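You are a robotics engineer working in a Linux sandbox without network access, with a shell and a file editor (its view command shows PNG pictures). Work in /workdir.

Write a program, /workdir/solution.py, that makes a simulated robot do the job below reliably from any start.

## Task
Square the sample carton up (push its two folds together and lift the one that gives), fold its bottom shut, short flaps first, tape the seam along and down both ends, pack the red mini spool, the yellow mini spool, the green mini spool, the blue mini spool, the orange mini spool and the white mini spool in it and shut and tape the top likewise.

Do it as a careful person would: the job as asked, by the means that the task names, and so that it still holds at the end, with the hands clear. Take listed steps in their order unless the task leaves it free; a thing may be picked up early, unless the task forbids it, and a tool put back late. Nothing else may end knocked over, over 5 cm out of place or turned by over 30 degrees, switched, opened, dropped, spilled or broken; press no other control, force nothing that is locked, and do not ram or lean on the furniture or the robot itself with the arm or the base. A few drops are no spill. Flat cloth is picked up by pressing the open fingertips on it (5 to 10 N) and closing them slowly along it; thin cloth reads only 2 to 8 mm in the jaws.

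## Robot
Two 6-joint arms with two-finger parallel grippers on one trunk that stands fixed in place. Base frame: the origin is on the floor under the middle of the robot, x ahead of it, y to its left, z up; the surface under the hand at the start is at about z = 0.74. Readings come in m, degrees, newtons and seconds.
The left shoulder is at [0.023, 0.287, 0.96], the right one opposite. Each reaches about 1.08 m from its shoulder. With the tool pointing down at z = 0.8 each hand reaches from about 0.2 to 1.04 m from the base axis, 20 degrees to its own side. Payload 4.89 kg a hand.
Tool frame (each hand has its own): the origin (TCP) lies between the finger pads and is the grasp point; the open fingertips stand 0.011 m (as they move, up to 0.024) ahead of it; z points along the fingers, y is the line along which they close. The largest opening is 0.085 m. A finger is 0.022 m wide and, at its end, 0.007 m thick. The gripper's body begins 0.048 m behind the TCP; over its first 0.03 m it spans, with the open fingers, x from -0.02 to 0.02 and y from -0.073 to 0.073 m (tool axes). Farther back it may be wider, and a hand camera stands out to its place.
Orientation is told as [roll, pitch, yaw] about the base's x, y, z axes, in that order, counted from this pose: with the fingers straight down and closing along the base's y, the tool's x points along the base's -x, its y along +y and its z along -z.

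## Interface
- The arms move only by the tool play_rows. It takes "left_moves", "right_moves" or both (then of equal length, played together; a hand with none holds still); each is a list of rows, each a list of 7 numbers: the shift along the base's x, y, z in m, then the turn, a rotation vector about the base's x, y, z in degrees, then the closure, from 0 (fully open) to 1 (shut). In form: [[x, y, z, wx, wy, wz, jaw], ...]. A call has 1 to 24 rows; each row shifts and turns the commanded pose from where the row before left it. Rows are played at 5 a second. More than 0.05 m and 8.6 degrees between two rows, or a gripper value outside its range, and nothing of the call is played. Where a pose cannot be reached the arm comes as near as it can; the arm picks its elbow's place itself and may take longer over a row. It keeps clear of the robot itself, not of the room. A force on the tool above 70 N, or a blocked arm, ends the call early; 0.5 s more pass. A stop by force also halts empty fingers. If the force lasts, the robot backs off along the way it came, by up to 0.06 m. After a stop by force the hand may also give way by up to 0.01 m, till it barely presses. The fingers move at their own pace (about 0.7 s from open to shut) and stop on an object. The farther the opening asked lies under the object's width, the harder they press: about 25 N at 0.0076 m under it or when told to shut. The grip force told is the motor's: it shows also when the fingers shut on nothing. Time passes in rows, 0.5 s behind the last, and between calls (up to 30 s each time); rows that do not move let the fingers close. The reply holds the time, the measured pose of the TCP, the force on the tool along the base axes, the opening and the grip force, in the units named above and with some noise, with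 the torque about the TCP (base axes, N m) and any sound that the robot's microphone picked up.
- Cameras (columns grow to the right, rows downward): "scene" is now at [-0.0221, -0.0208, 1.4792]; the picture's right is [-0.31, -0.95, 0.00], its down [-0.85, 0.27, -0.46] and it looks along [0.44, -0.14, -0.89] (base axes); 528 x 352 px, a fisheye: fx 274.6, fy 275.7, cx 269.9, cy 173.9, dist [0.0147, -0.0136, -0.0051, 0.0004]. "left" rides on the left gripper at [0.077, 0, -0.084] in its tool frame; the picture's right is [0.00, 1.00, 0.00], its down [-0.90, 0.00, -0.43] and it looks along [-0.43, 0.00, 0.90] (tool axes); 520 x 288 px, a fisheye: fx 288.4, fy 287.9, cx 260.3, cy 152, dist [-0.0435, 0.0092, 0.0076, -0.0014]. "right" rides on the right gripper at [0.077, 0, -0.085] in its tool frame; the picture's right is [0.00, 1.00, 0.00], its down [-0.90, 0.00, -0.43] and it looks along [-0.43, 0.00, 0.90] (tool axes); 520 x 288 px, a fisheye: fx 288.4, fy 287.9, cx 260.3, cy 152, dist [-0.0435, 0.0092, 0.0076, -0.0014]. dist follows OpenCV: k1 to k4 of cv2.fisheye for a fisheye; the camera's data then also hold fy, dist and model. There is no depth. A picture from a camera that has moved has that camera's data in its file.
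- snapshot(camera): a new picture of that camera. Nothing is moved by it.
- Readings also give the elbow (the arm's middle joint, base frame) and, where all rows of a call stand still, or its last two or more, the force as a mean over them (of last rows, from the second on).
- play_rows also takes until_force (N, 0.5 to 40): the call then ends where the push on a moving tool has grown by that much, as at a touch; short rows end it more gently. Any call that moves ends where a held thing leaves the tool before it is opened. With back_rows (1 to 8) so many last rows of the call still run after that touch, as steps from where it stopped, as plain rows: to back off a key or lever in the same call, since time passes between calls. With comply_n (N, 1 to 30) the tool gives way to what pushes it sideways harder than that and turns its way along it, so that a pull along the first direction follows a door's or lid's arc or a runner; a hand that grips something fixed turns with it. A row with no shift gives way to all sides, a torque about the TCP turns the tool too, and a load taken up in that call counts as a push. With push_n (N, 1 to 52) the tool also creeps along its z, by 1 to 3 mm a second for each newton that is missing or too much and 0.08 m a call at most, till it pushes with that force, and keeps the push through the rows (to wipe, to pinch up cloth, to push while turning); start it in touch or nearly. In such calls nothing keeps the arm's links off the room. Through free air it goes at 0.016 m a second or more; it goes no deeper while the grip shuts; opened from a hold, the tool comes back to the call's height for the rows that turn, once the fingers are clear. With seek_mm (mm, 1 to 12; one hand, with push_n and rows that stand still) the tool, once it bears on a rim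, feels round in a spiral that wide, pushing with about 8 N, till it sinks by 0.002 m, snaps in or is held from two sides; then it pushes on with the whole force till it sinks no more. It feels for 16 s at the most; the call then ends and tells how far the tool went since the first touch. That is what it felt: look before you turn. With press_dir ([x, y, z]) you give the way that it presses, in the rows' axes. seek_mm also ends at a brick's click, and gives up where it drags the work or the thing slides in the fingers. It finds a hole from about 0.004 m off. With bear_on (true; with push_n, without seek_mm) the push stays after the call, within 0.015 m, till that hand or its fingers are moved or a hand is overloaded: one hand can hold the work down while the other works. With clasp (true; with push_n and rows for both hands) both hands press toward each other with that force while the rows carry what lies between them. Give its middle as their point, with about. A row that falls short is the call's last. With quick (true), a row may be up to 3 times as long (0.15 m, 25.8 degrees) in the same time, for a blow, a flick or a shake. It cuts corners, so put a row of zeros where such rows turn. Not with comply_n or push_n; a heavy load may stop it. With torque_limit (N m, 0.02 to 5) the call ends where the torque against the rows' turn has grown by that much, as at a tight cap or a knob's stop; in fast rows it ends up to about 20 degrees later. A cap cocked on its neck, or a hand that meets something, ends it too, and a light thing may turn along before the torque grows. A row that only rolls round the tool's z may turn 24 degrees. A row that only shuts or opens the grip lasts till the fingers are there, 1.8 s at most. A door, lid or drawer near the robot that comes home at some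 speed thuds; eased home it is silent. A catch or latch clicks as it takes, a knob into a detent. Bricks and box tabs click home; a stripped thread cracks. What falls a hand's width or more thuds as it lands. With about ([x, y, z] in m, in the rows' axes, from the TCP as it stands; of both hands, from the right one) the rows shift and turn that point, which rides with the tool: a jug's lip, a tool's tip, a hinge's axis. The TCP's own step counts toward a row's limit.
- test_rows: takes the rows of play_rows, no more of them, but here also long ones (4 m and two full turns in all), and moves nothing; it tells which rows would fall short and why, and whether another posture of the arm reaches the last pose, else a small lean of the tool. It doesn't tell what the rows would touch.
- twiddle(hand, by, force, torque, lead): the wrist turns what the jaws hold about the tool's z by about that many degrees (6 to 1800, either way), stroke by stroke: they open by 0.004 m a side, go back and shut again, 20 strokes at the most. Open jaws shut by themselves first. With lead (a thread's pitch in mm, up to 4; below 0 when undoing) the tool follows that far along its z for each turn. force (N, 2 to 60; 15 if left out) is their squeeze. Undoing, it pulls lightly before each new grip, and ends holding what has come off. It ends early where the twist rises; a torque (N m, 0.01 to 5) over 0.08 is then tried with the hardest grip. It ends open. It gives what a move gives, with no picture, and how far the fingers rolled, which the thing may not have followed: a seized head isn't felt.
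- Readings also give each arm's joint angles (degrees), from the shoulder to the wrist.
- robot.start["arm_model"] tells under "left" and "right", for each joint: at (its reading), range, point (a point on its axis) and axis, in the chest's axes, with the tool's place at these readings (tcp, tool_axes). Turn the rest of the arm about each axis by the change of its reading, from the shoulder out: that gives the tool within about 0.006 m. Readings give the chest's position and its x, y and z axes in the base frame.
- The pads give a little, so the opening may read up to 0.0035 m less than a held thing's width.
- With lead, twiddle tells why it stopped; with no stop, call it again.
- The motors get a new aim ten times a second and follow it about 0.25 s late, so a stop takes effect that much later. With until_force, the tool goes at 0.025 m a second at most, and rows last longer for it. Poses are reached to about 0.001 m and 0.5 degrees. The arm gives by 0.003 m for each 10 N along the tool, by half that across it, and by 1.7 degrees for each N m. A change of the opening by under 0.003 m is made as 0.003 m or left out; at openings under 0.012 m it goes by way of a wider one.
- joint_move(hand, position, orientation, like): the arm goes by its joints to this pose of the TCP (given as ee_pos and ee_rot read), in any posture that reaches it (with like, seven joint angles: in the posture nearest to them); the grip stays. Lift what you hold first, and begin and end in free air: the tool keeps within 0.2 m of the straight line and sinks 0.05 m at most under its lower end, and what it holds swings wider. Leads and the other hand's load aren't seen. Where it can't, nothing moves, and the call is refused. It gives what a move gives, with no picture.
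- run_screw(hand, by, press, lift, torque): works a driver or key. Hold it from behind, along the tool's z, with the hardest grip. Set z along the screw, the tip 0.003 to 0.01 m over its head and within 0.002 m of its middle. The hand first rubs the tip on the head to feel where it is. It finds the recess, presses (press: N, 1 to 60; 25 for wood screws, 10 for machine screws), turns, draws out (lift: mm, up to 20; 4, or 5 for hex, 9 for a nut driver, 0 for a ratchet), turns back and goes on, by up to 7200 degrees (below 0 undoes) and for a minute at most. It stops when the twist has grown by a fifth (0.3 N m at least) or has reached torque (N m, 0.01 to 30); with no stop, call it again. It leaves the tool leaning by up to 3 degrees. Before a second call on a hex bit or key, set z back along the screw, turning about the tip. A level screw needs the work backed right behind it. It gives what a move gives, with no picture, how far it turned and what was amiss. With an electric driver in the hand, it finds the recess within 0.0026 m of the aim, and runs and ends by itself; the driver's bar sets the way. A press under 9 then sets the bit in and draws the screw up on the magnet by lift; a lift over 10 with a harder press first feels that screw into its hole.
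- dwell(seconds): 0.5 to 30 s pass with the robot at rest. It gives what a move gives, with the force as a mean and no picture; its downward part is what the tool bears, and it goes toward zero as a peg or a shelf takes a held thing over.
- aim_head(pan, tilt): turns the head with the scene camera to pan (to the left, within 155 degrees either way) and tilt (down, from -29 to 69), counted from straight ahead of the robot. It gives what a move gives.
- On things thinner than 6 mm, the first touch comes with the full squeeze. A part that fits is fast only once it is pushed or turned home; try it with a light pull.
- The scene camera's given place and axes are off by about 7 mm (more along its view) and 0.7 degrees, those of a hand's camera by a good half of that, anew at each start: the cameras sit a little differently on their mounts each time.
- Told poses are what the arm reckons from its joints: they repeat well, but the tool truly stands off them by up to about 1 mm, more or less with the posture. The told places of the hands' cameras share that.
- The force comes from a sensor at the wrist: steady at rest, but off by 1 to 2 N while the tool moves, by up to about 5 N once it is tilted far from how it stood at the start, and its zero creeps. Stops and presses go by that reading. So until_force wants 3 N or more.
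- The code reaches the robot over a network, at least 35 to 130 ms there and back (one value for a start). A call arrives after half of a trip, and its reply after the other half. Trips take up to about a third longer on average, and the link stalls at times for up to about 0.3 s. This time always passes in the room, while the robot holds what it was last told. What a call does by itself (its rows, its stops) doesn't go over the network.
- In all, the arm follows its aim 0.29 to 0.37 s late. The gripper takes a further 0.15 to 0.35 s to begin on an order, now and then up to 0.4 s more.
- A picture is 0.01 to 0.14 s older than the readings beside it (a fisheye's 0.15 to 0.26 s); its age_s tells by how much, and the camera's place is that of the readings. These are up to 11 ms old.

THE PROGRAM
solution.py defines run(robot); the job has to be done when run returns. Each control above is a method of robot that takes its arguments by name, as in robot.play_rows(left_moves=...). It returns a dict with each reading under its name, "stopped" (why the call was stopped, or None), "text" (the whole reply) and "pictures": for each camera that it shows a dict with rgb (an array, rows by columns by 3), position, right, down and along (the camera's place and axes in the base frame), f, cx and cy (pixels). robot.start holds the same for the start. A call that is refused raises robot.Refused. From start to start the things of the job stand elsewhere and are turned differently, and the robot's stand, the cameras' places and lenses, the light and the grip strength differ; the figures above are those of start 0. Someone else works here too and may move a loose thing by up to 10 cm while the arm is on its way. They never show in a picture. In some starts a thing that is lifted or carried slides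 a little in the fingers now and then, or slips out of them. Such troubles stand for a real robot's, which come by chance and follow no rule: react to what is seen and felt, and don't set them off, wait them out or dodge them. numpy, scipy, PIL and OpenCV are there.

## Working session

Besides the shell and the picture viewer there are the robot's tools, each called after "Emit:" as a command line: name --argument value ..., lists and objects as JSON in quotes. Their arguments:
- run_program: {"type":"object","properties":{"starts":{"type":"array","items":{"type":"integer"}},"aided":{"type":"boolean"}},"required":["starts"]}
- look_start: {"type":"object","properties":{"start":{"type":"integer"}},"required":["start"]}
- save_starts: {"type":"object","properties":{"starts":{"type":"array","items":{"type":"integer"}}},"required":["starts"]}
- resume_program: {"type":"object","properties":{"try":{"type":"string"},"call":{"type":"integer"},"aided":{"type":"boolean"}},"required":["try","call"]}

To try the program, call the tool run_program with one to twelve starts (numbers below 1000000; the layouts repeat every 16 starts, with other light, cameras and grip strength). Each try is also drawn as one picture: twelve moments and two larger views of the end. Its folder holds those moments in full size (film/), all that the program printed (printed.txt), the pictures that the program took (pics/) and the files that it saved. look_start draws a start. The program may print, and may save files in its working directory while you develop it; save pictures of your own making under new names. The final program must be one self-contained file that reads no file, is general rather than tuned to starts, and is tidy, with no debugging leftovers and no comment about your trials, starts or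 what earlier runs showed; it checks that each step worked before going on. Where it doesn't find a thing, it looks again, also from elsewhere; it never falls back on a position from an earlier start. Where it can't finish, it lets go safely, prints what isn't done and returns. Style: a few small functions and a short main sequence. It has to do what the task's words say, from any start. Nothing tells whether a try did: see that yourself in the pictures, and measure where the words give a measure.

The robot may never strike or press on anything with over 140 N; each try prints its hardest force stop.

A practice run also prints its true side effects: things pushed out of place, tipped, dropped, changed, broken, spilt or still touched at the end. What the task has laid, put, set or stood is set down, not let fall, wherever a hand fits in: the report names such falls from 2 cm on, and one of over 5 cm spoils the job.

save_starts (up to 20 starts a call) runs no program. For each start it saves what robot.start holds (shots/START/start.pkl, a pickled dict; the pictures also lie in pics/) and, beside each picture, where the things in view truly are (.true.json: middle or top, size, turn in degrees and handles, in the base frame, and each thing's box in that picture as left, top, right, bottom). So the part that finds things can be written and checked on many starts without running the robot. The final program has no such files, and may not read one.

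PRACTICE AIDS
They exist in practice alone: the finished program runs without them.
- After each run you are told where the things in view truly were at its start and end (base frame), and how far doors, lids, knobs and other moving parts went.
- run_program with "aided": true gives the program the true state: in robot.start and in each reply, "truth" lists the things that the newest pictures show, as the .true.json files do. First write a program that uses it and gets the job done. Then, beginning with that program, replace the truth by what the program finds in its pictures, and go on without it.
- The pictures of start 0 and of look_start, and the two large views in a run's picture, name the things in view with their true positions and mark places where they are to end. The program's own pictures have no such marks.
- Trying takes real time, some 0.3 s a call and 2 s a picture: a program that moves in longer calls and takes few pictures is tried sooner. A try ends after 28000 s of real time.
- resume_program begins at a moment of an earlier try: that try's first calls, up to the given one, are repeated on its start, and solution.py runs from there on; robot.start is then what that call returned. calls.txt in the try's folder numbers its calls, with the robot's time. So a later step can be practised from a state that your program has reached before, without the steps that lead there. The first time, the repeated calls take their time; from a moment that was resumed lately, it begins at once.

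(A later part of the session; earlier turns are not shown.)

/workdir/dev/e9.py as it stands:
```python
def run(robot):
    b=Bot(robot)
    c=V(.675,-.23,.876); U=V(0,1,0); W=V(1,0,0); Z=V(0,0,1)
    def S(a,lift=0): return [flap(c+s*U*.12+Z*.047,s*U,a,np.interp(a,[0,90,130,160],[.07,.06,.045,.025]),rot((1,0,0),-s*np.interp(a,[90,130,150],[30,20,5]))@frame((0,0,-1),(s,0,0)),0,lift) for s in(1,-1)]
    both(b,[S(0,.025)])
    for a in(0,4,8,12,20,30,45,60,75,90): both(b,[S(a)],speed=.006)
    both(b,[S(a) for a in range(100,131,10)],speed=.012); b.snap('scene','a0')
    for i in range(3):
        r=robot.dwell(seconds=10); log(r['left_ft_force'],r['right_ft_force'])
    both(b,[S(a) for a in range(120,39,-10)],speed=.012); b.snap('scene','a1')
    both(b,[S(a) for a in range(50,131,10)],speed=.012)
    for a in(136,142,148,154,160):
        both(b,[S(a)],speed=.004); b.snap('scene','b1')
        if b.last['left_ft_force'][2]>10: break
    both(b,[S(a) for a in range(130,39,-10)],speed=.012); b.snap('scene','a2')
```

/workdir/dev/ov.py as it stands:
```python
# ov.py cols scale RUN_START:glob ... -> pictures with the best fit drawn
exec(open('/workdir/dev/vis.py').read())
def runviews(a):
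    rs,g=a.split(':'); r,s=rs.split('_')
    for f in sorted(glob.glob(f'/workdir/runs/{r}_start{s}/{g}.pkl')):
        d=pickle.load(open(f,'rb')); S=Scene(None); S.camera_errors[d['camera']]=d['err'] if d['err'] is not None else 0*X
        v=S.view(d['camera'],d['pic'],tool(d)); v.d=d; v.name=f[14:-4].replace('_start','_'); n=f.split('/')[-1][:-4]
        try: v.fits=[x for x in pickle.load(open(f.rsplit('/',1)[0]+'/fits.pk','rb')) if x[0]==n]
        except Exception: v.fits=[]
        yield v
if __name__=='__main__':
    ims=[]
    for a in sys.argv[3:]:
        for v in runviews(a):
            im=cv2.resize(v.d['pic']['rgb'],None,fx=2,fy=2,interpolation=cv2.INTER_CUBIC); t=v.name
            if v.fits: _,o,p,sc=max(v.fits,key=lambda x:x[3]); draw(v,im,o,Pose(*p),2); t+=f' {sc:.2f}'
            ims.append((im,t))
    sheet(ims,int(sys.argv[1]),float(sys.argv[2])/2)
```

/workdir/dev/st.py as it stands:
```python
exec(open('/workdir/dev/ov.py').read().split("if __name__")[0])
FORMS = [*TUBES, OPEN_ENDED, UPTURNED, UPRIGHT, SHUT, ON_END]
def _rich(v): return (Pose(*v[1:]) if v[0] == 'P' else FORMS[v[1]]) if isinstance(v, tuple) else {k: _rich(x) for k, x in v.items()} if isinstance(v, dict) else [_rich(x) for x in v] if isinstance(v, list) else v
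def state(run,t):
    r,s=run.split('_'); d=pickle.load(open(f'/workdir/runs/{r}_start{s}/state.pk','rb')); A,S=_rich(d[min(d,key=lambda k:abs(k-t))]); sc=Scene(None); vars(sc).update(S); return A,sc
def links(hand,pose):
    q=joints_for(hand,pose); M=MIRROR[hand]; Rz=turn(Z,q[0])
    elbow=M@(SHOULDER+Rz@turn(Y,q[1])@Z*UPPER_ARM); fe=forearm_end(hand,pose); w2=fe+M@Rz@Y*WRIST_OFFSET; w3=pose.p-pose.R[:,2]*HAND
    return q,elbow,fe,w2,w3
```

```bash
cd /workdir && cat src/40_main.py; cat dev/stub.py; cat dev/t9.py; cat dev/t10.py; cat dev/build; cat dev/t6.py
```

```text
# ---------------------------------------------------------------- the job's steps

def look_round(arms, scene):
    """Finds the things and chooses where the carton is turned over and where it is packed."""
    scene.find_everything()
    x = np.clip(scene.table.at((0.11, -0.5, 0))[0], 0.66, 0.77)
    y = np.clip(scene.carton.p[1] - 0.06, -0.24, -0.06)
    shoulder = MIRROR["left"] @ SHOULDER
    scene.work = level((x, y), TABLE, -45 * y)
    scene.packing = level((x, max(y, shoulder[1] - np.sqrt(0.86 ** 2 - (x - shoulder[0]) ** 2))), TABLE)
    lacking = scene.carton.local(scene.gun.at(HUB))[1] + LENGTH + 2 * WIDTH + 0.1
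    scene.gun_home, scene.gun_rest = scene.gun, scene.gun.shift(-Y * (lacking + 0.03) * (lacking > 0))


def make_room(arms, scene):
    """Sets the spools and the gun aside, as far as they are in the way."""
    for colour in COLOURS:
        place = scene.spool(colour)
        if in_the_way(scene, place) or not choose_hold(scene, colour, [place], leans=(PACKING_LEAN, 25)):
            set_spool_aside(arms, scene, colour)
    if not scene.gun or apart(scene.gun.p, scene.gun_rest.p) > 0.02:
        take_gun(arms, scene)
        return_gun(arms, scene, scene.gun_rest)


def square_up(arms, scene):
    def angle():
        return TUBES.get(scene.find_carton(), 90)

    if angle() < 70:
        open_tube(arms, scene.carton, TUBES[scene.form])
        if angle() < 70:
            raise Trouble("the carton is not square")


def tip_over(arms, scene, form, heading=0):
    """Tips the carton into its next form, which has this heading at the place of work."""
    if scene.form in TUBES:
        middle = scene.carton.at((scene.form.low + scene.form.high) / 2)
        clasp = scene.carton._replace(p=middle), LENGTH + CARD, RIM, WIDTH + CARD
    elif scene.form is UPTURNED:
        clasp = scene.carton.spin(-90), WIDTH + CARD, LENGTH + CARD, RIM
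    else:
        clasp = scene.carton, WIDTH + CARD, LID, LENGTH + CARD
    scene.expect(form, scene.work.spin(heading))
    quarter_turn(arms, clasp[0], scene.work.shift(Z * form.height), *clasp[1:])
    if scene.find_carton() is not form:
        raise Trouble("the carton did not turn over")


def bring_to(arms, scene, place):
    """Gets the open carton to a place, with its seam turned as folding and taping need it."""
    def there():
        return apart(scene.carton.p, place.p) < 0.03 and abs(scene.carton.heading - HEADING) < 6

    if not there():
        target = level(place.p, scene.carton.p[2], HEADING)
        scene.expect(scene.form, target)
        slide_by_flap(arms, scene.carton, target)
        scene.find_carton()
        if not there():
            raise Trouble("the carton did not follow the hand")


def stand_up(arms, scene):
    square_up(arms, scene)
    if scene.form in TUBES:
        tip_over(arms, scene, OPEN_ENDED)


def fold_shut(arms, scene):
    shut, place = (UPTURNED, scene.work) if scene.find_carton() is OPEN_ENDED else (SHUT, scene.packing)
    bring_to(arms, scene, place)
    fold_short_flaps(arms, scene.carton)
    fold_long_flaps(arms, scene.carton)
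    scene.form = shut


def tape(arms, scene):
    shut = scene.find_carton()
    take_gun(arms, scene)
    grasp = GUN_GRASP if scene.just_taped else tape_seam(arms, scene)
    scene.just_taped = True
    arms.park("left")
    return_gun(arms, scene, scene.gun_home if shut is SHUT else scene.gun_rest, grasp)
    scene.just_taped = False
    scene.find_carton()
    scene.check_tape()


def turn_upright(arms, scene):
    if scene.find_carton() is UPTURNED:
        tip_over(arms, scene, ON_END)
    if scene.form is ON_END:
        tip_over(arms, scene, UPRIGHT, 90)


def pack(arms, scene, colour):
    scene.find_carton()
    bring_to(arms, scene, scene.packing)
    covered = scene.new_in_carton()
    if covered is None or colour in scene.spools:
        if not choose_hold(scene, colour, [scene.spool(colour)]):
            set_spool_aside(arms, scene, colour)
        take_spool(arms, scene, colour, *choose_hold(scene, colour, [scene.spool(colour)]))
        put_in_slot(arms, scene)
        scene.find_carton()
        if scene.new_in_carton() is None:
            raise Trouble(f"the {colour} spool is not in the carton")
    else:                                 # it has slipped from the fingers into the carton
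        for slot in scene.slots:
            if np.sum(apart(covered, slot) < 0.034) > 25:
                slot[2] += 2 * SPOOL_RADIUS
    scene.packed.append(colour)


STEPS = {"find the things": look_round, "make room": make_room,
         "square the carton up": square_up, "stand it bottom up": stand_up,
         "fold the bottom shut": fold_shut, "tape the bottom": tape, "turn it upright": turn_upright,
         **{f"pack the {colour} spool": partial(pack, colour=colour) for colour in COLOURS},
         "fold the top shut": fold_shut, "tape the top": tape}


def let_go(arms, scene):
    """Draws the hands back, except one that keeps the flaps shut, and puts back what is carried."""
    carrier = arms.held and arms.held.hand
    free = [hand for hand in HANDS[arms.on_lid:] if hand != carrier]
    for hand in free:
        arms.rebase(hand)
        arms.grip(hand, np.clip(arms.measured(hand).opening + 0.008, 0.03, OPEN))
        back = arms.goal[hand].shift(arms.goal[hand].R[:, 2] * -0.05)
        arms.go(**{hand: within_reach(hand, back)}, step=0.015)
    arms.park(*free)
    if carrier:
        arms.check_hold()
        arms.set_down(carrier, arms.held.home, scene.clear_height)


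def attempt(step, arms, scene, tries):
    """Whether a step worked within so many tries."""
    for _ in range(tries):
        try:
            step(arms, scene)
            return True
        except (Trouble, arms.robot.Refused) as trouble:
            print("Trouble:", trouble)
            if step is not let_go:
                attempt(let_go, arms, scene, 2)
    return False


def run(robot):
    arms = Arms(robot)
    scene = Scene(arms)
    to_do = list(STEPS)
    while to_do and attempt(STEPS[to_do[0]], arms, scene, 7):
        to_do.pop(0)
    if to_do:
        arms.on_lid = False
        attempt(let_go, arms, scene, 2)
        print("Not done:", "; ".join(to_do))

# ======== dev only
import pickle, glob, sys
np.set_printoptions(precision=4, suppress=True, linewidth=200)
_log = open('log.txt', 'w')
def log(*a): print(*a, file=_log, flush=True)
def _short(n): return ''.join(w[0] if w not in('back','bottom') else {'back':'K','bottom':'b'}[w] for w in n.replace('sample carton ','').split())
def tr(t):
    o=[]; T={x['name']:x for x in t or []}
    for x in sorted(t or [],key=lambda x:x['name'][::-1]):
        if 'now' in x:
            if _short(x['name']) not in('Kw','rw') and abs(x['now'])>1.5: o.append(f"{_short(x['name'])}={x['now']:.0f}")
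        elif x['name'] in('sample carton','red tape gun'): o.append(f"{x['name'][-3:]}{x.get('handles',[x['centre']])[0] if 'gun' in x['name'] else x['centre']} y{x['yaw']:.0f} t{x['tilt']}")
        elif x['name']=='mini spool' and x['tilt']>5: o.append(f"SPOOL{x['centre']} t{x['tilt']}")
    if 'sample carton' in T and 'sample carton back wall' in T: o.append(f"mid{(vec(*T['sample carton']['centre'])+T['sample carton back wall']['centre'])/2}")
    return ' '.join(o)
_go, _play, _fit = Arms.go, Arms.play, fit
HIST = {}; COUNT = [0]; CUR = {}; FITS = []
FORMS = [*TUBES, OPEN_ENDED, UPTURNED, UPRIGHT, SHUT, ON_END]
def _plain(v): return ('P', *v) if isinstance(v, Pose) else ('F', FORMS.index(v)) if isinstance(v, Form) else {k: _plain(x) for k, x in v.items()} if isinstance(v, dict) else [_plain(x) for x in v] if isinstance(v, (list, tuple)) else v
def _rich(v): return (Pose(*v[1:]) if v[0] == 'P' else FORMS[v[1]]) if isinstance(v, tuple) else {k: _rich(x) for k, x in v.items()} if isinstance(v, dict) else [_rich(x) for x in v] if isinstance(v, list) else v
def _save(s):
    HIST[s.reply['clock']] = _plain([{k: v for k, v in vars(o).items() if k not in ('arms', 'robot', 'reply', 'carton_view')} for o in (s, CUR['scene'])]); pickle.dump(HIST, open('state.pk', 'wb'))
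def go(s, left=None, right=None, **k):
    n = len(s.sounds); f = sys._getframe(1); via = ''
    while f.f_code.co_name in ('go', 'shift', 'grip', 'travel', 'press', 'park', 'stay_near', 'release'): via = f.f_code.co_name; f = f.f_back
    try: _go(s, left, right, **k)
    finally:
        o = f"{s.reply['clock']:.1f} {f.f_code.co_name[:9]}.{via[:2]}"
        for h, p in zip(HANDS, (left, right)):
            if p is not None: m = s.measured(h); o += f" {h[0]}{np.round(m.p*1000).astype(int)} e{np.round((m.p-s.goal[h].p)*1000).astype(int)} F{np.round(s.force(h)).astype(int)} o{m.opening*1000:.0f}"
        log(re.sub(r'\[ +', '[', re.sub(' +', ' ', o)), s.sounds[n:]); _save(s)
def play(s, rows):
    try: return _play(s, rows)
    finally:
        if s.reply['stopped']: log('  ! stopped', s.reply['clock'], s.reply['stopped'])
        if 'thud' in s.reply['text']: log('  ! thud', s.reply['clock'])
def picture(s, camera, name=None):
    r = s.robot.snapshot(camera=camera); p = r['pictures'][camera]; s.truth = r.get('truth'); COUNT[0] += 1; f = sys._getframe(1)
    while f.f_code.co_name in ('view', 'look_at'): f = f.f_back
    name = CUR['pic'] = name or f"p{COUNT[0]:03d}_{f.f_code.co_name}"
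    log('  #', name, tr(s.truth)); pickle.dump({'pic': p, 'truth': s.truth, 'camera': camera, 'err': CUR['scene'].camera_errors.get(camera), 'reply': {k: v for k, v in s.reply.items() if k != 'pictures'}}, open(name + '.pkl', 'wb')); return p
def fit(views, outline, pose, *a, **k):
    p, sc = _fit(views, outline, pose, *a, **k); nm = next((TUBES.get(f, 'box') for f in FORMS if f.outlines[0] is outline), '')
    FITS.append((CUR['pic'], outline, tuple(p), sc)); pickle.dump(FITS, open('fits.pk', 'wb'))
    log(f'    fit {nm} {p.p} h{p.heading:.1f} d{np.round(pose.local(p.p)*1000).astype(int)}{turn_between(np.eye(3), pose.R.T @ p.R).round(1)} s{sc:.2f}'); return p, sc
_wait = Arms.wait
def wait(s, t): _wait(s, t); _save(s)
Arms.go, Arms.picture, Arms.play, Arms.wait = go, picture, play, wait
def resumed(robot, src=''):
    a = Arms(robot); s = CUR['scene'] = Scene(a)
    if a.reply['clock'] > 0:
        for f in sorted(glob.glob(f'/workdir/runs/{src}*/state.pk'))[::-1]:
            try: d = pickle.load(open(f, 'rb'))
            except Exception: continue
            k = min(d, key=lambda k: abs(k - a.reply['clock'])); A, S = _rich(d[k])
            if abs(k - a.reply['clock']) < .11 and np.linalg.norm(A['told']['right'].p - a.told['right'].p) < .03:
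                vars(a).update(A); vars(s).update(S); a.held = a.held and Load(*a.held); log('state from', f); break
    return a, s
def _logged(name, step):
    def f(a, s):
        CUR['scene'] = s; _save(a); log('##', name, a.reply['clock'])
        try: return step(a, s)
        except Exception as e: log('  !!', a.reply['clock'], repr(e)); raise
    return f
for _n in STEPS: STEPS[_n] = _logged(_n, STEPS[_n])
def inspect(a, s):
    a.park('right')
    for hand, hd in (('left', -20), ('right', 135)):
        try: s.look_at(hand, s.carton.at((0, .05 if hand == 'left' else -.05, .03)), .33, hd, range(35, 0, -5)); a.park(hand)
        except Trouble as e: log('inspect', e)
_run = run
def run(robot):
    import traceback
    try: test(robot)
    except Exception: log(traceback.format_exc()); print('EXC')
def test(robot):
    "lays the spools on their sides and takes pictures of them"
    a, s = resumed(robot); STEPS['find the things'](a, s); a.park('right'); rng = np.random.default_rng(int(s.carton.p[0] * 1e5)); laid = {}
    for c in COLOURS:
        p = s.spools[c]
        for first, last in ((40, -50), (-50, 40)):
            hold = choose_hold(s, c, [p], leans=(first,))
            H = [h for h in range(-180, 180, 10) if room_round(s, 'left', spool_grasp(p, h, last), c) > .012]
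            if hold and H:
                h = rng.choice(H); take_spool(a, s, c, *hold); a.set_down('left', spool_grasp(p, h, last, TABLE + .001), s.clear_height); s.spools[c] = p; laid[c] = (p, h); break
    log('laid', laid); pickle.dump(laid, open('laid.pk', 'wb')); s.survey(0, ('left',))
    for c in laid:
        hold = choose_hold(s, c, [s.spools[c]], leans=(15, 25, -45))
        a.travel(left=spool_grasp(s.spools[c], *hold[1:]).shift(Z * HOVER).jaws(OPEN), over=s.clear_height); a.picture('left', 'near_' + c)
    a.park('left')
def test(robot):
    "resumes the job at the step that was running"
    a, s = resumed(robot); src = open('log.txt').read().split('state from ')[1].split()[0]
    steps = [n for n, t in re.findall(r'## (.*) (\S+)', open(src.replace('state.pk', 'log.txt')).read()) if float(t) <= a.reply['clock'] + .05]
    todo = list(STEPS)[list(STEPS).index(steps[-1]):]
    while todo and attempt(STEPS[todo[0]], a, s, 6): todo.pop(0)
    print('left to do', todo)
#!/bin/bash
cd /workdir; if [ -z "$1" ]; then cat src/*.py > solution.py; else cat src/*.py dev/stub.py dev/$1.py > solution.py; fi; python3 -m py_compile solution.py
def test(robot): _run(robot)
```

```bash
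cd /workdir; cat dev/dry.py; cat /tmp/e9.py; ls runs | tail -30
```

```text
# offline run of the whole program on the known layouts (true poses, no physics)
exec(open('/workdir/dev/data.py').read())
import os; os.chdir('/tmp'); import k as K
TB={s:Pose(*t) for s,t in pickle.load(open('/workdir/dev/tables.pk','rb')).items()}
class Dry(Arms):
    def __init__(s):
        s.told={h:Pose(MIRROR[h]@vec(.7,-.45 if h=='right' else -.1,CRUISE),DOWN,OPEN) for h in HANDS}; s.goal=dict(s.told); s.reply={}; s.bad={}; s.n=0; s.gap=(1,); s.rows=0; s.held=None; s.on_lid=False; s.step=''; s.play([s.told])
    sounds=property(lambda s:'rip snap',lambda s,v:None)
    def measured(s,h): return s.told[h]
    def check_hold(s): pass
    def wait(s,t): s.rows+=5*t
    def force(s,h):
        s.n+=1; return vec(1,1,0)*10*s.n*(h=='left')
    def press(s,*a,**k): return .015 if a[0]=='right' and a[1][2]==0 and a[1][1]>0 else 0
    def grip(s,h,o):
        s.go(**{h:s.goal[h].jaws(o)}); return {'grip_handle':.022,'take_spool':.054}.get(sys._getframe(1).f_code.co_name,.004)
    def play(s,rows):
        f=sys._getframe(1); s.rows+=len(rows)+3
        while f.f_code.co_name in('go','shift','grip'): f=f.f_back
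        nm=s.step[-6:]+'/'+(f.f_code.co_name+str(f.f_lineno-f.f_code.co_firstlineno) if f.f_code.co_name!='travel' else f.f_back.f_code.co_name+'.tr')
        for r in rows[::-3][::-1]:
            q={h:joints_for(h,r[h]) for h in HANDS}
            for h in HANDS:
                if q[h] is None: s.bad[nm+':'+h[0]]=None
                elif np.any(q[h]<JOINT_RANGE[0]-3) or np.any(q[h]>JOINT_RANGE[1]+3): s.bad.setdefault(nm+':'+h[0],q[h].astype(int).tolist())
                if q[h] is not None: s.reply[h+'_joint angles']=np.insert(q[h],2,0)
            for h in HANDS:
              if q[h] is not None and s.step:
                for part,(A,B,rad) in K.segs(h,q[h]).items():
                    P=np.linspace(A,B,10); t=s.T.local(P)
                    g={'trolley':np.hypot(apart(t,vec(.04,.08,0),vec(.37,.02,0)),np.maximum(0,t[:,2]-.12))}
                    if part[0] in'wfe' and part[:2]!='fi': g['table']=np.maximum(t[:,2],-t[:,0])
                    if s.L['leaflet']:
                        l=level(s.L['leaflet']['centre'],TABLE,s.L['leaflet']['yaw']).local(P); g['leaflet']=np.max([np.abs(l[:,0])-.21,l[:,2]-.265,(np.abs(l[:,1])-.096+l[:,2]*.36)*.94],0)
                    for k,v in g.items():
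                        if v.min()-rad<.015: s.bad[f'{nm}:{h[0]}:{k}']=min((round(float(v.min()-rad),3),part),s.bad.get(f'{nm}:{h[0]}:{k}',(1,)))
            if s.held and len(s.held.corners)>1 and nm.endswith('.tr') and 'steady' not in nm:
                P=r['right'].at(s.held.corners); g={'gun-box':s.scene.carton_gap(P),'hand-box':s.scene.carton_gap(r['right'].at(HAND_BALLS[:,:3]))-HAND_BALLS[:,3]}
                if s.L['leaflet']:
                    l=level(s.L['leaflet']['centre'],TABLE,s.L['leaflet']['yaw']).local(P); g['gun-leaflet']=np.max([np.abs(l[:,0])-.21,l[:,2]-.265,(np.abs(l[:,1])-.096+l[:,2]*.36)*.94],0)
                for k,v in g.items():
                    if v.min()<.025: s.bad[f'{nm}:{k}']=min(round(float(v.min()),3),s.bad.get(f'{nm}:{k}',1))
            if all(v is not None for v in q.values()) and np.linalg.norm(r['left'].p-r['right'].p)<.5:
                g=K.gap(K.segs('left',q['left']),K.segs('right',q['right']))
                if g[0]<s.gap[0]: s.gap=(round(g[0],3),*g[1:],nm)
        s.told=rows[-1]; return len(rows)
class DryScene(Scene):
    def view(s,*a): return type('V',(),{'colours':lambda s,p:p*np.nan})()
    def check_carton(s,*a): pass
    def find_everything(s):
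        s.table,s.carton,s.gun,s.form=s.T,s.L['flat'],s.L['gun'],FLAT; s.spools={c:vec(*p[:2],.778) for c,p in zip(COLOURS,s.L['spools'])}; s.looks=0
    def spool_under(s,h,p): return p
    def gun_under_hand(s,g): return g
    def new_in_carton(s):
        s.looks+=1; return None if s.looks%2 else 1
    def check_tape(s):
        try: Scene.check_tape(s)
        except Trouble as e:
            if 'cover' not in str(e): raise
    def gun_in_hand(s,g): return g
    def __getattr__(s,n): raise AttributeError(n)
TRUE={}
def fit(views,outline,pose,*a):
    f=TRUE['form']; return (TRUE['pose'],1) if outline is f.outlines[0] else (pose,0)
def wrap(name,after):
    f=globals()[name]
    def g(*a,**k):
        r=f(*a,**k); after(*a,**k); return r
    globals()[name]=g
wrap('open_tube',lambda *a:TRUE.update(form=list(TUBES)[-2]))
def _q(a,*x):
    end=[p for p in x if isinstance(p,Pose)][-1]; f={round(v.height,3):v for v in(OPEN_ENDED,ON_END,UPRIGHT)}[round(end.p[2]-TABLE,3)]; TRUE.update(form=f,pose=end.spin(90*(f is UPRIGHT)))
wrap('quarter_turn',_q)
wrap('slide_by_flap',lambda *x:TRUE.update(pose=[p for p in x if isinstance(p,Pose)][-1]))
log=lambda *a:0
wrap('fold_long_flaps',lambda *x:TRUE.update(form=SHUT if TRUE['form'] is UPRIGHT else UPTURNED))
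wrap('take_spool',lambda a,s,c,h,hd,l:TRUE['log'].append(f'{a.step[0]}{h[0]}{hd}'+(f'/{l}' if l!=15 else '')))
wrap('take_gun',lambda a,s:TRUE['log'].append('G'))
def whole(L,T):
    a=Dry(); s=a.scene=DryScene(a); s.L,s.T=a.L,a.T=L,T; TRUE.update(form=FLAT,pose=L['flat'],log=[])
    for a.step,f in STEPS.items():
        try: f(a,s)
        except Trouble as e: a.bad[a.step]=str(e); break
    return a
if __name__=='__main__':
    for n in [int(x)+16 for x in sys.argv[1:]] or LAY:
        a=whole(LAY[n],TB[n]); print(n%16,a.rows//5,' '.join(TRUE['log']),a.bad,a.gap if a.gap[0]<.036 else '')
exec(open('/workdir/dev/st.py').read())
import collections
class Stop(Exception): pass
class A:
    def park(s,*a): pass
    def travel(s,over=0,**k): raise Stop(*k)
rng=np.random.default_rng(1)
for run in('054_126','054_132','054_128','054_124','054_133','054_134'):
  L=open(f'/workdir/runs/{run[:3]}_start{run[4:]}/log.txt').read(); C=collections.Counter(); U=collections.Counter()
  for c,t in dict(re.findall(r'## pack the (\w+) spool (\S+)',L)[::-1]).items():
    _,s=state(run,float(t)+(22 if c=='red' else 0))
    if c not in s.spools: continue
    p0=s.spools.pop(c)
    for i in range(25):
        p=p0+((s.carton.p-p0)*rng.uniform(0,1)*(i%2)+rng.normal(0,.04,3))*(1,1,0); t=s.table.local(p)
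        if s.carton_gap(p)<.03 or t[0]<.02 or t[1]>-.02 or any(apart(p,q)<.056 for q in s.spools.values()): continue
        try: stand_spool_up(A(),s,level(p,p[2],rng.uniform(-90,90)))
        except Stop as e: C[e.args[0]]+=1
        except Trouble: C['none']+=1
        s.spools[c]=p
        try:
            if choose_hold(s,c,[p]): U['ok']+=1
            else: set_spool_aside(A(),s,c)
        except Stop: U['aside']+=1
        except Trouble: U['none']+=1; U[f'g{s.carton_gap(p)*1000:.0f},{min([apart(p,q) for k,q in s.spools.items() if k!=c]+[1])*1000:.0f},x{p[0]:.2f}']=1
        s.spools.pop(c,0)
  print(run,'lying',dict(C),'upright',dict(U))
052_start111
053_start108
053_start112
053_start113
053_start114
053_start115
053_start116
053_start117
053_start118
053_start119
053_start120
053_start121
053_start122
054_start123
054_start124
054_start125
054_start126
054_start127
054_start128
054_start129
054_start130
054_start131
054_start132
054_start133
054_start134
055_start126
056_start104
056_start106
056_start111
056_start132
```

```bash
cd /workdir && grep -n -B14 -A6 "missed the spool" runs/054_start133/log.txt | cut -c1-170 | head -80; cat dev/st.py; ls runs/056_start104 | head -50
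```

```text
exec(open('/workdir/dev/ov.py').read().split("if __name__")[0])
FORMS = [*TUBES, OPEN_ENDED, UPTURNED, UPRIGHT, SHUT, ON_END]
def _rich(v): return (Pose(*v[1:]) if v[0] == 'P' else FORMS[v[1]]) if isinstance(v, tuple) else {k: _rich(x) for k, x in v.items()} if isinstance(v, dict) else [_rich(x) for x in v] if isinstance(v, list) else v
def state(run,t):
    r,s=run.split('_'); d=pickle.load(open(f'/workdir/runs/{r}_start{s}/state.pk','rb')); A,S=_rich(d[min(d,key=lambda k:abs(k-t))]); sc=Scene(None); vars(sc).update(S); return A,sc
def links(hand,pose):
    q=joints_for(hand,pose); M=MIRROR[hand]; Rz=turn(Z,q[0])
    elbow=M@(SHOULDER+Rz@turn(Y,q[1])@Z*UPPER_ARM); fe=forearm_end(hand,pose); w2=fe+M@Rz@Y*WRIST_OFFSET; w3=pose.p-pose.R[:,2]*HAND
    return q,elbow,fe,w2,w3
calls.txt
film
film.png
fits.pk
laid.pk
log.txt
near_green.pkl
near_red.pkl
near_yellow.pkl
p001_survey.pkl
p002_survey.pkl
p003_survey.pkl
p004_survey.pkl
p005_survey.pkl
p006_survey.pkl
p007_spool_under.pkl
p008_spool_under.pkl
p009_spool_under.pkl
p010_survey.pkl
p011_survey.pkl
p012_survey.pkl
pics
printed.txt
solution.py
state.pk
```

```bash
cd /workdir && for f in runs/05[234]*/log.txt; do echo $f $(grep '!!' $f | cut -c5-70 | tr '\n' '|'); done | sed 's/runs\///; s/\/log.txt//; s/Trouble//g'
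```

```text
052_start100
052_start101 507.4 ('the left hand lost what it carried')| 689.2 ('the left hand lost what it carried')|
052_start102 28.1 ('the left hand lost what it carried')|
052_start103 756.8 ('the gun does not sit well in the hand')|
052_start104 461.0 ('the hand missed the yellow spool')|
052_start105 21.6 ('the red spool is not where it was')|
052_start106 25.6 ('the hand missed the green spool')|
052_start107 618.0 ('the left hand lost what it carried')| 690.5 ('the left hand lost what it carried')| 759.9 ('the left hand lost what it carried')| 953.8 ('the right hand lost what it carried')|
052_start108 42.0 ('the left hand lost what it carried')| 332.1 ('the right hand lost what it carried')| 435.7 ('no tape came off the roll')| 549.6 ('no tape came off the roll')| 664.8 ('no tape came off the roll')|
052_start109 503.9 ('the left hand lost what it carried')|
052_start110 847.2 ('the tape does not cover the seam and both ends')|
052_start111
053_start108 312.2 ('the right hand lost what it carried')|
053_start112
053_start113
053_start114 596.3 ('the left hand lost what it carried')|
053_start115
053_start116 252.5 ('the right hand lost what it carried')| 757.1 ('the left hand lost what it carried')| 947.1 ('the right hand lost what it carried')|
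053_start117 303.7 ('the gun does not sit well in the hand')| 643.2 ('the left hand lost what it carried')|
053_start118
053_start119
053_start120 711.6 ('the roller did not get onto the flaps')|
053_start121
053_start122 883.5 ('the tape does not cover the seam and both ends')|
054_start123 33.6 ('the left hand lost what it carried')|
054_start124
054_start125 486.5 ('the hand missed the red spool')| 521.7 ('the left hand lost what it carried')|
054_start126 581.1 ('the left hand lost what it carried')| 650.7 ('the hand missed the orange spool')| 831.0 ('the right hand lost what it carried')| 899.5 ('stopped in row 6 (right hand): the arm was blocked| 971.0 ('stopped in row 5 (right hand): the arm was blocked| 1041.3 ('stopped in row 5 (right hand): the arm was blocke|
054_start127 508.9 ('the left hand lost what it carried')| 680.9 ('the left hand lost what it carried')|
054_start128 61.5 ('the orange spool is not where it was')| 350.3 ('the right hand lost what it carried')| 932.6 ('the left hand lost what it carried')|
054_start129 36.1 ('not all things were found')| 86.8 ('not all things were found')| 137.8 ('not all things were found')| 187.8 ('not all things were found')|
054_start130 586.1 ('the left hand lost what it carried')|
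054_start131 24.5 ('the hand missed the green spool')|
054_start132
054_start133 703.3 ('the hand missed the white spool')| 734.2 ('the left hand cannot reach [0.84 0. 1.1 ]')| 764.2 ('the left hand cannot reach [0.84 0. 1.1 ]')| 794.1 ('the left hand cannot reach [0.84 0. 1.1 ]')|
054_start134
```

```bash
cd /workdir && for r in 052_start104 052_start106 054_start125 054_start126 054_start131 054_start133; do echo == $r; grep -B7 -A4 "missed the" runs/$r/log.txt | grep -v "^    fit" | cut -c1-130 ; done; grep -n " 70[0-9]\.[0-9]" runs/054_start133/calls.txt | cut -c1-200
```

```text
== 052_start104
453.8 take_spoo.pa r[500 -450 1080] e[0 0 0] F[1 0 0] o85 
457.4 take_spoo.tr l[677 170 842] e[0 1 0] F[1 0 0] o85 
  # p029_spool_under 
459.6 take_spoo. l[676 169 767] e[-1 0 0] F[1 0 1] o74 
461.0 take_spoo.gr l[676 169 767] e[-1 0 0] F[1 0 0] o45 
  !! 461.0 Trouble('the hand missed the yellow spool')
462.3 let_go.gr l[676 169 767] e[0 0 0] F[1 0 0] o53 
463.9 let_go. l[663 168 816] e[1 -1 0] F[1 0 0] o53 
464.9 let_go.gr r[500 -450 1080] e[0 0 0] F[0 0 0] o85 
466.4 let_go. r[500 -450 1130] e[0 0 0] F[1 1 -1] o85 
== 052_start106
19.1 take_spoo.pa r[500 -450 1080] e[0 -1 0] F[0 0 0] o85 
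22.1 take_spoo.tr l[678 100 843] e[-1 0 1] F[0 0 0] o85 
  # p007_spool_under 
24.3 take_spoo. l[676 101 767] e[0 0 0] F[0 0 0] o74 
25.6 take_spoo.gr l[676 101 767] e[0 0 0] F[0 0 0] o45 
  !! 25.6 Trouble('the hand missed the green spool')
27.0 let_go.gr l[676 101 767] e[0 0 0] F[0 0 0] o53 
28.5 let_go. l[663 103 816] e[0 0 0] F[1 -1 -2] o53 
29.4 let_go.gr r[500 -450 1080] e[0 0 0] F[0 0 1] o85 
30.9 let_go. r[500 -451 1130] e[0 -1 1] F[0 0 0] o85 
== 054_start125
479.4 take_spoo.pa r[500 -450 1079] e[0 0 -1] F[1 0 0] o85 
482.8 take_spoo.tr l[708 269 842] e[0 0 0] F[0 0 0] o85 
  # p028_spool_under 
485.1 take_spoo. l[711 268 767] e[0 0 0] F[0 0 0] o74 
486.5 take_spoo.gr l[711 268 767] e[0 0 0] F[0 0 0] o45 
  !! 486.5 Trouble('the hand missed the red spool')
487.9 let_go.gr l[711 268 767] e[0 0 0] F[0 0 0] o53 
489.5 let_go. l[700 262 815] e[0 0 0] F[0 0 -1] o53 
490.4 let_go.gr r[500 -451 1079] e[0 0 0] F[0 0 0] o85 
492.0 let_go. r[500 -451 1129] e[0 0 0] F[0 0 0] o85 
== 054_start126
643.2 take_spoo.pa r[500 -450 1080] e[0 0 0] F[0 0 0] o85 
647.1 take_spoo.tr l[765 165 842] e[0 0 0] F[0 0 1] o85 
  # p045_spool_under 
649.4 take_spoo. l[763 168 768] e[0 0 0] F[-1 1 1] o74 
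650.7 take_spoo.gr l[763 168 768] e[0 0 0] F[-1 0 1] o45 
  !! 650.7 Trouble('the hand missed the orange spool')
652.0 let_go.gr l[763 168 768] e[0 0 0] F[-1 0 1] o53 
653.6 let_go. l[750 168 816] e[0 0 0] F[-1 0 1] o53 
654.5 let_go.gr r[500 -450 1080] e[0 0 0] F[0 0 0] o85 
656.0 let_go. r[500 -451 1130] e[1 0 0] F[0 0 0] o85 
== 054_start131
17.6 take_spoo.pa r[500 -450 1081] e[0 0 1] F[1 0 0] o85 
20.6 take_spoo.tr l[654 58 842] e[0 1 0] F[-1 1 1] o85 
  # p007_spool_under 
23.0 take_spoo. l[656 59 766] e[0 0 -1] F[-1 1 0] o74 
24.5 take_spoo.gr l[656 59 766] e[0 0 -1] F[-1 1 0] o45 
  !! 24.5 Trouble('the hand missed the green spool')
25.7 let_go.gr l[656 59 766] e[0 0 0] F[-1 1 0] o53 
27.2 let_go. l[643 60 815] e[0 1 0] F[0 1 0] o53 
28.1 let_go.gr r[500 -450 1081] e[0 0 0] F[0 0 0] o85 
29.6 let_go. r[500 -450 1131] e[0 0 0] F[0 0 0] o85 
== 054_start133
696.1 take_spoo.pa r[500 -450 1080] e[0 0 0] F[0 0 0] o85 
699.5 take_spoo.tr l[756 324 841] e[1 -1 -1] F[0 0 1] o85 
  # p044_spool_under 
701.9 take_spoo. l[756 320 768] e[0 -1 0] F[0 0 1] o75 
703.3 take_spoo.gr l[756 321 767] e[0 0 0] F[0 0 0] o45 
  !! 703.3 Trouble('the hand missed the white spool')
704.7 let_go.gr l[756 321 767] e[0 0 0] F[0 0 0] o53 
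706.4 let_go. l[742 320 816] e[0 0 0] F[0 0 0] o53 
707.4 let_go.gr r[500 -451 1080] e[0 0 0] F[0 -1 0] o85 
709.0 let_go. r[500 -451 1130] e[0 0 0] F[0 -1 -1] o85 
266:266 701.9 s play_rows
267:267 703.3 s play_rows
268:268 704.7 s play_rows
269:269 706.4 s play_rows
270:270 707.4 s play_rows
271:271 709.0 s play_rows
```

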